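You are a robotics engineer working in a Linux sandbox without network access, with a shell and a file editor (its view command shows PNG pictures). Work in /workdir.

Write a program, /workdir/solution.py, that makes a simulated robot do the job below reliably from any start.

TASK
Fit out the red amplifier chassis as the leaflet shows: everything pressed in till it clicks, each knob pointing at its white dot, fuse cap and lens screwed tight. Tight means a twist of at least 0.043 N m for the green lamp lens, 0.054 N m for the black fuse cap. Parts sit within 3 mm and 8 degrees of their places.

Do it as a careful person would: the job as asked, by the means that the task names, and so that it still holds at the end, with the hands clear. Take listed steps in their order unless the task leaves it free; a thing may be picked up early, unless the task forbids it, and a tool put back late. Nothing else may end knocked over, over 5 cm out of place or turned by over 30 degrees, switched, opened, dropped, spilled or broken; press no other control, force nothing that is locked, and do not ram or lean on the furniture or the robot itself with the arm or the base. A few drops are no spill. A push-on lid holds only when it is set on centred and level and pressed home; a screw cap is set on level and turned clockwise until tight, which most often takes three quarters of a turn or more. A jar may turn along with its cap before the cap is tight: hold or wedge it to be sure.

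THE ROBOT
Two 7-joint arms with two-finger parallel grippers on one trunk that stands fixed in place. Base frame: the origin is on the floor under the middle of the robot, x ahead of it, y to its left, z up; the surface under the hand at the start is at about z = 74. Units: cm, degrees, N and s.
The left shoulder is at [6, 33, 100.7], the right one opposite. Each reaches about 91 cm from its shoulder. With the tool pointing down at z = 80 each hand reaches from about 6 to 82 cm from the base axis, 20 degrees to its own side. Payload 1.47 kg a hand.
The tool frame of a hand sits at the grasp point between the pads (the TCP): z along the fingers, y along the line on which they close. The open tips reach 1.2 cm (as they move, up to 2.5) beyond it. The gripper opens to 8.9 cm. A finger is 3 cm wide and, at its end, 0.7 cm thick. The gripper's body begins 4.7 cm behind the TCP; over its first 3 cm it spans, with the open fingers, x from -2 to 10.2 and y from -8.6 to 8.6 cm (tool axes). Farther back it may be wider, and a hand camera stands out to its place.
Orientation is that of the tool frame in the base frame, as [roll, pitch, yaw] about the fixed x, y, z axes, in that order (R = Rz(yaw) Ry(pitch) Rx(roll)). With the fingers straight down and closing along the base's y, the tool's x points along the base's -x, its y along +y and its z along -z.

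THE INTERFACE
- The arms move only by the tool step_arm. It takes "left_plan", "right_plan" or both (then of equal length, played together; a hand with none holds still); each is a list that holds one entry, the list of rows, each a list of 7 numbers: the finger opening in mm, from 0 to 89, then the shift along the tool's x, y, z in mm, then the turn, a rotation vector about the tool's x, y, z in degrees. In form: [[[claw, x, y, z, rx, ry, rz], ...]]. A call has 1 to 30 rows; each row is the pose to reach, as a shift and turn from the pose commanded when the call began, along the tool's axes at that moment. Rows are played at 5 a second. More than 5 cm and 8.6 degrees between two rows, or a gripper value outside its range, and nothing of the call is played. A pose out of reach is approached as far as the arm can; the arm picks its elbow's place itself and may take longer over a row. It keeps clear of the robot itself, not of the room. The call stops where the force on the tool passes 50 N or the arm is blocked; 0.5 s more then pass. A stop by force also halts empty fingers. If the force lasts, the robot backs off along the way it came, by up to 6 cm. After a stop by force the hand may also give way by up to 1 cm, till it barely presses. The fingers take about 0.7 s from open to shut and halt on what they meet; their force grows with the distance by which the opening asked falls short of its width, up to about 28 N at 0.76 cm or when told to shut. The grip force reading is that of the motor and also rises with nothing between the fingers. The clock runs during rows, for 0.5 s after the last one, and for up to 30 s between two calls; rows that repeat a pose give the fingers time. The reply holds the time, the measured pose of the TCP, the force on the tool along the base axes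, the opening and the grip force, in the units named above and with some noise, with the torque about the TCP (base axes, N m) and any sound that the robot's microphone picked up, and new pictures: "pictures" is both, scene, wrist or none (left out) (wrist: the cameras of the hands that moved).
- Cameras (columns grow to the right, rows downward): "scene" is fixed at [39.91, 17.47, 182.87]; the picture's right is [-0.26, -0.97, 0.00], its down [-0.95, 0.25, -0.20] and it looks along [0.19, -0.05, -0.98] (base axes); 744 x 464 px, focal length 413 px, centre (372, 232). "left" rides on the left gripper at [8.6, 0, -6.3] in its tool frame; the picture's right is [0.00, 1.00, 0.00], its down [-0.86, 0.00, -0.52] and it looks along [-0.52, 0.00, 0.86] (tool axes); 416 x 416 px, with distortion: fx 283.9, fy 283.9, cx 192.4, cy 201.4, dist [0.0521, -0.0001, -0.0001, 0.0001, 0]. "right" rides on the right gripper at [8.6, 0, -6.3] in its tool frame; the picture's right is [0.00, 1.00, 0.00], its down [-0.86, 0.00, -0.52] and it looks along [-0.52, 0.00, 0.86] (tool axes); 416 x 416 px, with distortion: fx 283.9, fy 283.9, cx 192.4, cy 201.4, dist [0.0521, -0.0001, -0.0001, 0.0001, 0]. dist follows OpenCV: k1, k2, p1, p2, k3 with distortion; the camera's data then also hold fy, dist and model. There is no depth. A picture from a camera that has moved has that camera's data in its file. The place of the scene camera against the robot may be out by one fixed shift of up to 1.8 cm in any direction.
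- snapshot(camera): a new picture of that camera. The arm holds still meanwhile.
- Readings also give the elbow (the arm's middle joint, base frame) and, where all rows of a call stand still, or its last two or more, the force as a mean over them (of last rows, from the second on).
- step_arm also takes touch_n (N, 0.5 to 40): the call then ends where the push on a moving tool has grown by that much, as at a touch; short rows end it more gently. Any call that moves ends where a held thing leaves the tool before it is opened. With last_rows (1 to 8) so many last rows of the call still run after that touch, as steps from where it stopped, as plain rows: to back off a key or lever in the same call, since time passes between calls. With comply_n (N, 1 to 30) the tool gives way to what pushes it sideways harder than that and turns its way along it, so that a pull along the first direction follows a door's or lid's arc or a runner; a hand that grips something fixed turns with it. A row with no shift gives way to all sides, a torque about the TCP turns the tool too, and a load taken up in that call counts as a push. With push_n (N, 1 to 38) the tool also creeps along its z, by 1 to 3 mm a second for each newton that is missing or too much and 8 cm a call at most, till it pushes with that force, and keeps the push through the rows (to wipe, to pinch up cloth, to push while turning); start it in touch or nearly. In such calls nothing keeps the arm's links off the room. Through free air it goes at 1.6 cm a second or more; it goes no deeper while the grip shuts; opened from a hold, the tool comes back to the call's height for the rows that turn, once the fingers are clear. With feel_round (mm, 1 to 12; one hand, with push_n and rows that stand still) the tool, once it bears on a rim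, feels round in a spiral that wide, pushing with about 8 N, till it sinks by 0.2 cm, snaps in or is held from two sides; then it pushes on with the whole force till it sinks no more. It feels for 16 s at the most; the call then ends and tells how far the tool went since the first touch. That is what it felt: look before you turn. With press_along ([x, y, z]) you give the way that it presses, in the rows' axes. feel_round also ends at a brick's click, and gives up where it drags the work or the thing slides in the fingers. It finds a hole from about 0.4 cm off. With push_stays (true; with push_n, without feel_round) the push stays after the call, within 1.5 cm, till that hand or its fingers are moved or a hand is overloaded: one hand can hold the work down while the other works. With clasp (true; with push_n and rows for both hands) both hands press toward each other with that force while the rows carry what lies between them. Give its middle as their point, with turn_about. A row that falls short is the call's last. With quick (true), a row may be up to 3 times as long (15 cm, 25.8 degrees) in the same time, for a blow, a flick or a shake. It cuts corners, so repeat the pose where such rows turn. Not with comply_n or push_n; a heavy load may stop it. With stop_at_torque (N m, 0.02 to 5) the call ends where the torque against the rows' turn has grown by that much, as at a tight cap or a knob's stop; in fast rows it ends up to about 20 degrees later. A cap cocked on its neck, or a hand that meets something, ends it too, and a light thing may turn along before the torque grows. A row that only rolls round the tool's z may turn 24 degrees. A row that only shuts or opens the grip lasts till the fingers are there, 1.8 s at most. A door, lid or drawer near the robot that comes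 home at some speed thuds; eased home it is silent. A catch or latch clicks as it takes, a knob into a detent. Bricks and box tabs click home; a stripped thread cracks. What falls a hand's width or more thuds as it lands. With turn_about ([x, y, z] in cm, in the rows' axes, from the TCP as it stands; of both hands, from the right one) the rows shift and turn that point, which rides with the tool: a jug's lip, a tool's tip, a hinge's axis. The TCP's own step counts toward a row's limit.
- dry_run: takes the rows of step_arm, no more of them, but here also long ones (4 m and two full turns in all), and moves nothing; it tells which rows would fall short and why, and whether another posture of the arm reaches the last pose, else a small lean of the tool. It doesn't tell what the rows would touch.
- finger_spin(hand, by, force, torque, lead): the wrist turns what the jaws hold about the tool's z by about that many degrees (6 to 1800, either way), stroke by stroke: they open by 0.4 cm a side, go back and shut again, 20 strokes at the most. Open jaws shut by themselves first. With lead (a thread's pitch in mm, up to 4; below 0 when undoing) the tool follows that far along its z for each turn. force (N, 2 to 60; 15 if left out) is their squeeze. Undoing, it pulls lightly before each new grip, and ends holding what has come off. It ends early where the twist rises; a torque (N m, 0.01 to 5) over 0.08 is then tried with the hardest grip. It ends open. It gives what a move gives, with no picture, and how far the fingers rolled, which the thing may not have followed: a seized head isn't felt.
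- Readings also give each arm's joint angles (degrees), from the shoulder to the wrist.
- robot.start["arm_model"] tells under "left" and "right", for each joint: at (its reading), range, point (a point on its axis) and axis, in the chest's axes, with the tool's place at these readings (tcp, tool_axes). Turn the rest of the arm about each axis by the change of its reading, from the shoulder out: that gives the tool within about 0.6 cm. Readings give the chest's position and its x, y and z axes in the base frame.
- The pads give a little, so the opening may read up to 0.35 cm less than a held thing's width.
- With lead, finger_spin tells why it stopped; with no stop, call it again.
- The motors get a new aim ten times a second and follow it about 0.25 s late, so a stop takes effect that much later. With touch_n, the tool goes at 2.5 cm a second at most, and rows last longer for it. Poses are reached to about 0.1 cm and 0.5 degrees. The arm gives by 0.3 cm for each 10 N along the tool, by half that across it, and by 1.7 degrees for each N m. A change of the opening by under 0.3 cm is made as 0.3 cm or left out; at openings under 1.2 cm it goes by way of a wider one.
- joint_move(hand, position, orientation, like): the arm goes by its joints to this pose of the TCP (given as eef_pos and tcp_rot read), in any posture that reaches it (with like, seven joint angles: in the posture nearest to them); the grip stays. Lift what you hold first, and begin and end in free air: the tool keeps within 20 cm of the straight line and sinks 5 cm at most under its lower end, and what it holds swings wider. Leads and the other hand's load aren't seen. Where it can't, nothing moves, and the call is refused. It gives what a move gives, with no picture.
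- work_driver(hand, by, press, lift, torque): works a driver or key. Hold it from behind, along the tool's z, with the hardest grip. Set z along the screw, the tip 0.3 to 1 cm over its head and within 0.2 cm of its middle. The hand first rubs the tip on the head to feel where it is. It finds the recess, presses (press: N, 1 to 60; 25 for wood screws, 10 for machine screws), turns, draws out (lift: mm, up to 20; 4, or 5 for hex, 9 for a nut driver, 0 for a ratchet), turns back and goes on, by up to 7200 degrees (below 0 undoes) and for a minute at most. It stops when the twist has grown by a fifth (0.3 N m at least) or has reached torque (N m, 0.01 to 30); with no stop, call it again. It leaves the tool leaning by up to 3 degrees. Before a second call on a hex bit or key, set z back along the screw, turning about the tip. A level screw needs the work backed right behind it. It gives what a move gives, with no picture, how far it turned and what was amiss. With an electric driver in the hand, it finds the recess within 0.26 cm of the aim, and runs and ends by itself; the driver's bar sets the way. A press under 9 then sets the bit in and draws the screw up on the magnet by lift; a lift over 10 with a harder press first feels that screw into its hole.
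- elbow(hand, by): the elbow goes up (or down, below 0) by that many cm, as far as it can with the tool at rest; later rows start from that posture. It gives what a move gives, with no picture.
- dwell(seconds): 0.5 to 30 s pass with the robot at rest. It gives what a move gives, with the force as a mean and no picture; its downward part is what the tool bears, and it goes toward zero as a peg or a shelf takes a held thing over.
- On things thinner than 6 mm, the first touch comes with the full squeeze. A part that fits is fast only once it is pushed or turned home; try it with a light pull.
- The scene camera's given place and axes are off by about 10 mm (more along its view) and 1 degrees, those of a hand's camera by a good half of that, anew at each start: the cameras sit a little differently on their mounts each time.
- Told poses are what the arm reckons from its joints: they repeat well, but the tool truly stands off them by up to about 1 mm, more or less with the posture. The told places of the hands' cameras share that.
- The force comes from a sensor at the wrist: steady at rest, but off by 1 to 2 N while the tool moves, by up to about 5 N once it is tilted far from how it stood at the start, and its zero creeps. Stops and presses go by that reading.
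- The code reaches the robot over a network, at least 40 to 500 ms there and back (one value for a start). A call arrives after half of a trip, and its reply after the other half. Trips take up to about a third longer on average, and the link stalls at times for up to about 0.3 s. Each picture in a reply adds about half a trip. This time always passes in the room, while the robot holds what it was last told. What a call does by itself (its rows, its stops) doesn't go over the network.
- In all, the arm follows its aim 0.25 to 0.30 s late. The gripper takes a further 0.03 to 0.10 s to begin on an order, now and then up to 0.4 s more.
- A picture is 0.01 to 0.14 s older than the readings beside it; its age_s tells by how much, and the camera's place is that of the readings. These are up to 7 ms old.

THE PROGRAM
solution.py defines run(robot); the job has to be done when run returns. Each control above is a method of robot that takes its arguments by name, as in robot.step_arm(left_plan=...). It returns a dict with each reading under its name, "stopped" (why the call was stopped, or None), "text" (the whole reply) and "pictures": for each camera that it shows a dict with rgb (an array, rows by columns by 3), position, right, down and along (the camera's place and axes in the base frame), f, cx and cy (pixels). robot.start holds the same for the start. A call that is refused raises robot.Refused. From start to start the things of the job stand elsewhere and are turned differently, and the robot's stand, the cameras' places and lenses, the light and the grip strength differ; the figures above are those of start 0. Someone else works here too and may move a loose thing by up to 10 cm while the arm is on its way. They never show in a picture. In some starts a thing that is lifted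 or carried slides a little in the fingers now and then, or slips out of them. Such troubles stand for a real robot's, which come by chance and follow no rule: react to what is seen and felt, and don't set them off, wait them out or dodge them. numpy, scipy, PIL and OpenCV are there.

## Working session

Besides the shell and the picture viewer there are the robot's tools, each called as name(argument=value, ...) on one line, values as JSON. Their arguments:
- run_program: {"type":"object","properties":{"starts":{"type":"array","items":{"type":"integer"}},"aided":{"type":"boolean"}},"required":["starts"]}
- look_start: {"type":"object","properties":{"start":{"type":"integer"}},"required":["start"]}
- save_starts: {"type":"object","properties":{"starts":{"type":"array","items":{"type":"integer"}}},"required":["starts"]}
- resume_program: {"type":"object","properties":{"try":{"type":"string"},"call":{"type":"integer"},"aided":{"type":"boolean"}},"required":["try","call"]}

Start 0 reads:
clock: 0.0
left_eef_pos: [38.65, 36.81, 106.98]
left_tcp_rot: [-179.9, -0.1, 179.9]
left_wrist_force: [0.0, 0.0, 0.0]
left_ft_torque: [0.0, 0.0, 0.0]
left_finger_gap: 8.88
left_grasp_force: 0.2
left_joint angles: [-43.5, -33.8, 27.0, 126.8, 14.7, 84.4, 157.9]
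left_elbow: [-1.4, 22.7, 127.6]
right_eef_pos: [46.2, -2.19, 110.32]
right_tcp_rot: [179.9, 0.1, 179.9]
right_wrist_force: [0.0, 0.0, 0.0]
right_ft_torque: [0.0, 0.0, 0.0]
right_finger_gap: 8.88
right_grasp_force: 0.1
right_joint angles: [27.3, 6.3, 11.1, 87.2, -1.2, 86.5, -141.5]
right_elbow: [12.89, -28.31, 129.3]
chest position: [-0.01, 0.0, 100.71]
chest axes: [[1.0, 0.0, 0.0], [0.0, 1.0, 0.0], [0.0, 0.0, 1.0]]
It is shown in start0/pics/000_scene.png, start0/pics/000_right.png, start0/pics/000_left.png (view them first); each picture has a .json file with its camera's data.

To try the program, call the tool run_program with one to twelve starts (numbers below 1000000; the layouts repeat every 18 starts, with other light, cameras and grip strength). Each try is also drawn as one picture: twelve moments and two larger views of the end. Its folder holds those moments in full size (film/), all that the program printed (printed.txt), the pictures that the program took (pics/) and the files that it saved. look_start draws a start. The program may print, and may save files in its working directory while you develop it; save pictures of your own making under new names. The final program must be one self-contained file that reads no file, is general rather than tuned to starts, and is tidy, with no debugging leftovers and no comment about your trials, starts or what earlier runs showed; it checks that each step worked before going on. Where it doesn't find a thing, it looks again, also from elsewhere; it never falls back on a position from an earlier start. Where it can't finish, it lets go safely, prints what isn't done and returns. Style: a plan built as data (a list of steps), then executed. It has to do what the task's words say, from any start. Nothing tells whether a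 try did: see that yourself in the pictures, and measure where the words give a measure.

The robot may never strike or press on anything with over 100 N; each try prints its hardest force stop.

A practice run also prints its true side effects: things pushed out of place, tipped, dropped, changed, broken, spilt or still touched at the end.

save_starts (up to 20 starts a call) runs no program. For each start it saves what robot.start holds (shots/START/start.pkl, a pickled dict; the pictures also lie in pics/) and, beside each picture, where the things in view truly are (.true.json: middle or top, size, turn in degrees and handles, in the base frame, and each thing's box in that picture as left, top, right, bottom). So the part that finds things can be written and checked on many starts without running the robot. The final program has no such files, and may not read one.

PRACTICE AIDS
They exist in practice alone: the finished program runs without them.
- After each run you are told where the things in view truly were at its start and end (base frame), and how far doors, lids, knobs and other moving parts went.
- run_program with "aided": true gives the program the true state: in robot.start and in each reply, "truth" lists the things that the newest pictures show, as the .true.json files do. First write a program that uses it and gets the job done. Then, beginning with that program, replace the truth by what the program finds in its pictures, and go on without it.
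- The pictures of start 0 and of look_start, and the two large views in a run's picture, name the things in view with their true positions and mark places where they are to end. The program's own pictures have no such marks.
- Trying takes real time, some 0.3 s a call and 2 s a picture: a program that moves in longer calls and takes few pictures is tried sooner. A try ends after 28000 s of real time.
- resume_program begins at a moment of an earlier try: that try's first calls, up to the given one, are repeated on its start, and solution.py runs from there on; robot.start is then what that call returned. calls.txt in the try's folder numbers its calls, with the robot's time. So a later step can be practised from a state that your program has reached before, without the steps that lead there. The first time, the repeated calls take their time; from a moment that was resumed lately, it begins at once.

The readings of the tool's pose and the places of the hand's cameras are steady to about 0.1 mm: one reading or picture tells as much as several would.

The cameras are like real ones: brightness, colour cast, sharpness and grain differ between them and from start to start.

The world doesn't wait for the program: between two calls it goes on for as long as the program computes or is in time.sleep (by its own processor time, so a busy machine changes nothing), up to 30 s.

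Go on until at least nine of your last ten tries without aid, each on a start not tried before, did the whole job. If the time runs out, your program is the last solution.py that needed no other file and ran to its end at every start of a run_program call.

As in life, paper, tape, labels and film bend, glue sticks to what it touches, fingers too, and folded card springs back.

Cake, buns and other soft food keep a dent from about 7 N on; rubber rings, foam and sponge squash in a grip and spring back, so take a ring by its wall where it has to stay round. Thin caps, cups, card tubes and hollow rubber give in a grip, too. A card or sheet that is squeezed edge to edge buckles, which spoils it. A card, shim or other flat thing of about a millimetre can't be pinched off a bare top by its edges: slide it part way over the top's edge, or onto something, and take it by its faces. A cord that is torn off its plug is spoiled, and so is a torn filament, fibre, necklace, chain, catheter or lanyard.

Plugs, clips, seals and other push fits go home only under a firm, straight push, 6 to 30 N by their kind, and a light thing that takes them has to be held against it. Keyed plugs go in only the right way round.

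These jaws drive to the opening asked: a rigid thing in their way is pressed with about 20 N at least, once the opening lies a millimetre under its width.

```bash
cd /workdir; ls -laR . | head -50; cat start0/pics/*.json | head -200
```

```text
.:
total 16
drwxr-xr-x  4 agent agent 4096 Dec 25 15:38 .
drwxr-xr-x 22 root  root  4096 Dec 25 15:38 ..
drwxr-xr-x  2 agent agent 4096 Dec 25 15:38 pics
drwxr-xr-x  3 agent agent 4096 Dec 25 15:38 start0

./pics:
total 8
drwxr-xr-x 2 agent agent 4096 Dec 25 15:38 .
drwxr-xr-x 4 agent agent 4096 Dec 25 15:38 ..

./start0:
total 12
drwxr-xr-x 3 agent agent 4096 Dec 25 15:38 .
drwxr-xr-x 4 agent agent 4096 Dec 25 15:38 ..
drwxr-xr-x 2 agent agent 4096 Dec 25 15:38 pics

./start0/pics:
total 936
drwxr-xr-x 2 agent agent   4096 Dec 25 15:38 .
drwxr-xr-x 3 agent agent   4096 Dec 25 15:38 ..
-rw-r--r-- 1 agent agent    271 Jan  1  1970 000_left.json
-rw-r--r-- 1 agent agent 232753 Jan  1  1970 000_left.png
-rw-r--r-- 1 agent agent    273 Jan  1  1970 000_right.json
-rw-r--r-- 1 agent agent 255364 Jan  1  1970 000_right.png
-rw-r--r-- 1 agent agent    196 Jan  1  1970 000_scene.json
-rw-r--r-- 1 agent agent 442818 Jan  1  1970 000_scene.png
{"position": [30.0, 36.75, 113.38], "right": [-0.0002, 1.0, -0.0022], "down": [0.8572, 0.0013, 0.515], "along": [0.515, -0.0018, -0.8572], "f": 283.9, "cx": 192.4, "cy": 201.4, "fy": 283.9, "dist": [0.0521, -0.0001, -0.0001, 0.0001, 0], "model": "radial", "age_s": 0.122}{"position": [37.61, -2.13, 116.58], "right": [0.001, 1.0, -0.0005], "down": [0.8557, -0.0007, 0.5175], "along": [0.5175, -0.0009, -0.8557], "f": 283.9, "cx": 192.4, "cy": 201.4, "fy": 283.9, "dist": [0.0521, -0.0001, -0.0001, 0.0001, 0], "model": "radial", "age_s": 0.117}{"position": [39.91, 17.47, 182.87], "right": [-0.255, -0.9669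, 0.0], "down": [-0.9472, 0.2498, -0.2011], "along": [0.1945, -0.0513, -0.9796], "f": 413.1, "cx": 372.0, "cy": 232.0, "age_s": 0.119}
```

View /workdir/start0/pics/000_scene.png

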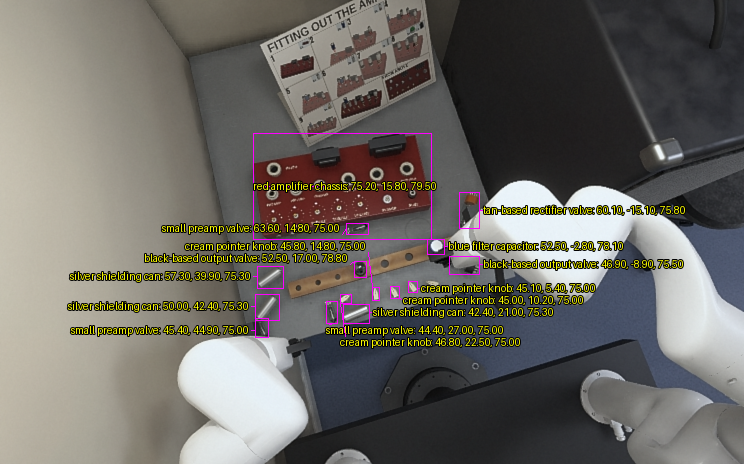

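View /workdir/start0/pics/000_right.png

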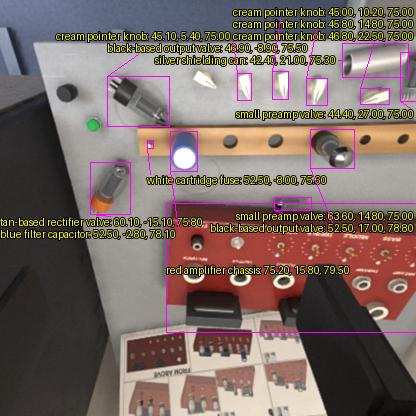

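View /workdir/start0/pics/000_left.png

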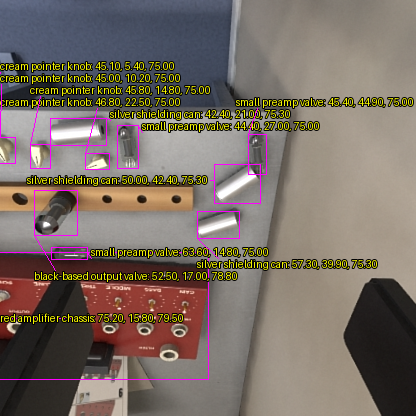

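save_starts(starts=[0,1,2,3,4,5,6,7,8,9,10,11,12,13,14,15,16,17])

```text
shots/0: start.pkl, pics/000_scene.true.json, pics/000_right.true.json, pics/000_left.true.json
shots/1: start.pkl, pics/000_scene.true.json, pics/000_right.true.json, pics/000_left.true.json
shots/2: start.pkl, pics/000_scene.true.json, pics/000_right.true.json, pics/000_left.true.json
shots/3: start.pkl, pics/000_scene.true.json, pics/000_right.true.json, pics/000_left.true.json
shots/4: start.pkl, pics/000_scene.true.json, pics/000_right.true.json, pics/000_left.true.json
shots/5: start.pkl, pics/000_scene.true.json, pics/000_right.true.json, pics/000_left.true.json
shots/6: start.pkl, pics/000_scene.true.json, pics/000_right.true.json, pics/000_left.true.json
shots/7: start.pkl, pics/000_scene.true.json, pics/000_right.true.json, pics/000_left.true.json
shots/8: start.pkl, pics/000_scene.true.json, pics/000_right.true.json, pics/000_left.true.json
shots/9: start.pkl, pics/000_scene.true.json, pics/000_right.true.json, pics/000_left.true.json
shots/10: start.pkl, pics/000_scene.true.json, pics/000_right.true.json, pics/000_left.true.json
shots/11: start.pkl, pics/000_scene.true.json, pics/000_right.true.json, pics/000_left.true.json
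shots/12: start.pkl, pics/000_scene.true.json, pics/000_right.true.json, pics/000_left.true.json
shots/13: start.pkl, pics/000_scene.true.json, pics/000_right.true.json, pics/000_left.true.json
shots/14: start.pkl, pics/000_scene.true.json, pics/000_right.true.json, pics/000_left.true.json
shots/15: start.pkl, pics/000_scene.true.json, pics/000_right.true.json, pics/000_left.true.json
shots/16: start.pkl, pics/000_scene.true.json, pics/000_right.true.json, pics/000_left.true.json
shots/17: start.pkl, pics/000_scene.true.json, pics/000_right.true.json, pics/000_left.true.json
```

```bash
cd /workdir; nproc; free -g; python3 -c "import sys,numpy,scipy,cv2,PIL; print(sys.version,numpy.__version__,scipy.__version__,cv2.__version__,PIL.__version__)"; pip list 2>/dev/null
```

```text
2
               total        used        free      shared  buff/cache   available
Mem:               3           0           3           0           0           3
Swap:              0           0           0
3.13.15 (main, Aug  5 2026, 12:25:43) [GCC 15.3.0] 2.3.5 1.16.1 4.12.0 12.3.0
```

```bash
cd /workdir; ls -R shots/0; cat shots/0/pics/000_scene.true.json; echo; python3 -c "
import pickle
s=pickle.load(open('shots/0/start.pkl','rb'))
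for k,v in s.items():
    if k=='pictures':
        for c,p in v.items():
            print(c,{a:(b if a!='rgb' else b.shape) for a,b in p.items()})
    else: print(k,repr(v))
"
```

```text
shots/0:
pics
start.pkl

shots/0/pics:
000_left.json
000_left.png
000_left.true.json
000_right.json
000_right.png
000_right.true.json
000_scene.json
000_scene.png
000_scene.true.json
{"time_s": 0.0, "things": [{"name": "red amplifier chassis", "centre": [75.2, 15.8, 79.5], "size": [44.0, 20.0, 11.0], "yaw": -95.0, "tilt": 0, "foot_top_z": [74.0, 85.0], "box": [253, 133, 431, 239]}, {"name": "white cartridge fuse", "centre": [52.5, -8.0, 75.6], "size": [0.6, 0.6, 3.2], "yaw": -90.0, "tilt": 0, "foot_top_z": [74.0, 77.2]}, {"name": "small preamp valve", "centre": [63.6, 14.8, 75.0], "size": [2.0, 2.0, 5.7], "yaw": -90.0, "tilt": 90, "foot_top_z": [74.0, 76.0], "box": [346, 223, 368, 234]}, {"name": "silver shielding can", "centre": [50.0, 42.4, 75.3], "size": [2.7, 2.7, 6.2], "yaw": 128.0, "tilt": 90, "foot_top_z": [74.0, 76.7], "box": [255, 294, 279, 320]}, {"name": "small preamp valve", "centre": [44.4, 27.0, 75.0], "size": [2.0, 2.0, 5.7], "yaw": -178.0, "tilt": 90, "foot_top_z": [74.0, 76.0], "box": [326, 301, 337, 323]}, {"name": "silver shielding can", "centre": [42.4, 21.0, 75.3], "size": [2.7, 2.7, 6.2], "yaw": -83.0, "tilt": 90, "foot_top_z": [74.0, 76.7], "box": [343, 304, 369, 323]}, {"name": "small preamp valve", "centre": [45.4, 44.9, 75.0], "size": [2.0, 2.0, 5.7], "yaw": -167.0, "tilt": 90, "foot_top_z": [74.0, 76.0], "box": [255, 318, 268, 337]}, {"name": "silver shielding can", "centre": [57.3, 39.9, 75.3], "size": [2.7, 2.7, 6.2], "yaw": 111.0, "tilt": 90, "foot_top_z": [74.0, 76.7], "box": [257, 266, 283, 288]}, {"name": "black-based output valve", "centre": [52.5, 17.0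, 78.8], "size": [3.2, 3.2, 8.6], "yaw": -90.0, "tilt": 0, "foot_top_z": [74.5, 83.1], "box": [354, 261, 366, 277]}, {"name": "black-based output valve", "centre": [46.9, -8.9, 75.5], "size": [3.2, 3.2, 8.6], "yaw": 138.0, "tilt": 92, "foot_top_z": [73.4, 77.6], "box": [449, 256, 479, 274]}, {"name": "tan-based rectifier valve", "centre": [60.1, -15.1, 75.8], "size": [3.9, 3.9, 10.4], "yaw": -113.0, "tilt": 87, "foot_top_z": [73.1, 78.5], "box": [459, 192, 479, 228]}, {"name": "blue filter capacitor", "centre": [52.5, -2.8, 78.1], "size": [3.5, 3.5, 7.3], "yaw": -90.0, "tilt": 0, "foot_top_z": [74.5, 81.8], "box": [427, 239, 444, 254]}, {"name": "cream pointer knob", "centre": [46.8, 22.5, 75.0], "size": [1.9, 3.1, 2.0], "yaw": -161.0, "tilt": 0, "foot_top_z": [74.0, 76.0], "box": [340, 294, 351, 303]}, {"name": "cream pointer knob", "centre": [45.8, 14.8, 75.0], "size": [1.9, 3.1, 2.0], "yaw": -97.0, "tilt": 0, "foot_top_z": [74.0, 76.0], "box": [372, 287, 379, 300]}, {"name": "cream pointer knob", "centre": [45.0, 10.2, 75.0], "size": [1.9, 3.1, 2.0], "yaw": -77.0, "tilt": 0, "foot_top_z": [74.0, 76.0], "box": [390, 286, 399, 298]}, {"name": "cream pointer knob", "centre": [45.1, 5.4, 75.0], "size": [1.9, 3.1, 2.0], "yaw": -72.0, "tilt": 0, "foot_top_z": [74.0, 76.0], "box": [408, 281, 417, 292]}]}
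stopped None
text 'clock: 0.0\nleft_eef_pos: [38.65, 36.81, 106.98]\nleft_tcp_rot: [-179.9, -0.1, 179.9]\nleft_wrist_force: [0.0, 0.0, 0.0]\nleft_ft_torque: [0.0, 0.0, 0.0]\nleft_finger_gap: 8.88\nleft_grasp_force: 0.2\nleft_joint angles: [-43.5, -33.8, 27.0, 126.8, 14.7, 84.4, 157.9]\nleft_elbow: [-1.4, 22.7, 127.6]\nright_eef_pos: [46.2, -2.19, 110.32]\nright_tcp_rot: [179.9, 0.1, 179.9]\nright_wrist_force: [0.0, 0.0, 0.0]\nright_ft_torque: [0.0, 0.0, 0.0]\nright_finger_gap: 8.88\nright_grasp_force: 0.1\nright_joint angles: [27.3, 6.3, 11.1, 87.2, -1.2, 86.5, -141.5]\nright_elbow: [12.89, -28.31, 129.3]\nchest position: [-0.01, 0.0, 100.71]\nchest axes: [[1.0, 0.0, 0.0], [0.0, 1.0, 0.0], [0.0, 0.0, 1.0]]'
clock 0.0
left_eef_pos [38.65, 36.81, 106.98]
left_tcp_rot [-179.9, -0.1, 179.9]
left_wrist_force [0.0, 0.0, 0.0]
left_ft_torque [0.0, 0.0, 0.0]
left_finger_gap 8.88
left_grasp_force 0.2
left_joint angles [-43.5, -33.8, 27.0, 126.8, 14.7, 84.4, 157.9]
left_elbow [-1.4, 22.7, 127.6]
right_eef_pos [46.2, -2.19, 110.32]
right_tcp_rot [179.9, 0.1, 179.9]
right_wrist_force [0.0, 0.0, 0.0]
right_ft_torque [0.0, 0.0, 0.0]
right_finger_gap 8.88
right_grasp_force 0.1
right_joint angles [27.3, 6.3, 11.1, 87.2, -1.2, 86.5, -141.5]
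right_elbow [12.89, -28.31, 129.3]
chest position [-0.01, 0.0, 100.71]
chest axes [[1.0, 0.0, 0.0], [0.0, 1.0, 0.0], [0.0, 0.0, 1.0]]
scene {'position': array([ 39.91,  17.47, 182.87]), 'right': array([-0.255 , -0.9669,  0.    ]), 'down': array([-0.9472,  0.2498, -0.2011]), 'along': array([ 0.1945, -0.0513, -0.9796]), 'f': 413.1, 'cx': 372.0, 'cy': 232.0, 'age_s': 0.119, 'rgb': (464, 744, 3)}
right {'position': array([ 37.61,  -2.13, 116.58]), 'right': array([ 1.e-03,  1.e+00, -5.e-04]), 'down': array([ 8.557e-01, -7.000e-04,  5.175e-01]), 'along': array([ 0.5175, -0.0009, -0.8557]), 'f': 283.9, 'cx': 192.4, 'cy': 201.4, 'fy': 283.9, 'dist': array([ 0.0521, -0.0001, -0.0001,  0.0001,  0.    ]), 'model': 'radial', 'age_s': 0.117, 'rgb': (416, 416, 3)}
left {'position': array([ 30.  ,  36.75, 113.38]), 'right': array([-2.0e-04,  1.0e+00, -2.2e-03]), 'down': array([0.8572, 0.0013, 0.515 ]), 'along': array([ 0.515 , -0.0018, -0.8572]), 'f': 283.9, 'cx': 192.4, 'cy': 201.4, 'fy': 283.9, 'dist': array([ 0.0521, -0.0001, -0.0001,  0.0001,  0.    ]), 'model': 'radial', 'age_s': 0.122, 'rgb': (416, 416, 3)}
arm_model {'left': {'at': [-43.47, -33.81, 27.0, 126.78, 14.74, 84.35, 157.89], 'range': [[-175.0, 175.0], [-116.0, 118.0], [-175.0, 175.0], [-3.0, 181.0], [-175.0, 175.0], [-95.0, 178.0], [-175.0, 175.0]], 'point': [[6.0, 33.0, 0.0], [6.0, 33.0, 0.0], [-5.83, 21.78, 24.34], [-1.37, 22.73, 26.95], [31.65, 33.97, 30.97], [31.65, 33.97, 30.97], [38.68, 36.81, 21.25]], 'axis': [[0.0, 0.0, -1.0], [-0.688, 0.7257, 0.0], [0.4039, 0.3829, -0.8308], [-0.3394, 0.9061, 0.2526], [-0.9222, -0.3734, 0.1003], [-0.3753, 0.9269, -0.0006], [0.0015, 0.0012, 1.0]], 'slides': [False, False, False, False, False, False, False], 'tcp': [38.66, 36.79, 6.28], 'tool_axes': [[-1.0, 0.0011, 0.0015], [0.0011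, 1.0, -0.0012], [-0.0015, -0.0012, -1.0]]}, 'right': {'at': [27.26, 6.28, 11.06, 87.22, -1.22, 86.51, -141.54], 'range': [[-175.0, 175.0], [-116.0, 118.0], [-175.0, 175.0], [-3.0, 181.0], [-175.0, 175.0], [-95.0, 178.0], [-175.0, 175.0]], 'point': [[6.0, -33.0, 0.0], [6.0, -33.0, 0.0], [8.85, -31.53, 29.12], [12.94, -28.29, 28.56], [40.22, -6.93, 34.27], [40.22, -6.93, 34.27], [46.2, -2.21, 24.59]], 'axis': [[0.0, 0.0, 1.0], [-0.458, 0.889, 0.0], [0.0973, 0.0501, 0.994], [-0.6191, 0.7851, 0.021], [0.7831, 0.6191, -0.059], [-0.6202, 0.7845, -0.0003], [0.0016, 0.0009, -1.0]], 'slides': [False, False, False, False, False, False, False], 'tcp': [46.22, -2.19, 9.61], 'tool_axes': [[-1.0, 0.0022, -0.0016], [0.0022, 1.0, 0.0009], [0.0016, 0.0009, -1.0]]}}
```

```bash
cd /workdir; cat > mont.py <<'E'
import pickle,sys,numpy as np,cv2
from PIL import Image
def sc(i): return pickle.load(open(f'shots/{i}/start.pkl','rb'))['pictures']
ims=[sc(i)['scene']['rgb'] for i in range(18)]
for k in range(3):
    g=[np.hstack([ims[k*6+r*2+c] for c in range(2)]) for r in range(3)]
    Image.fromarray(np.vstack(g)).save(f'pics/m{k}.png')
im=ims[0][0:350,220:520]
Image.fromarray(cv2.resize(im,None,fx=4,fy=4,interpolation=cv2.INTER_CUBIC)).save('pics/z0.png')
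E
python3 mont.py
```

```text
(no output)
```

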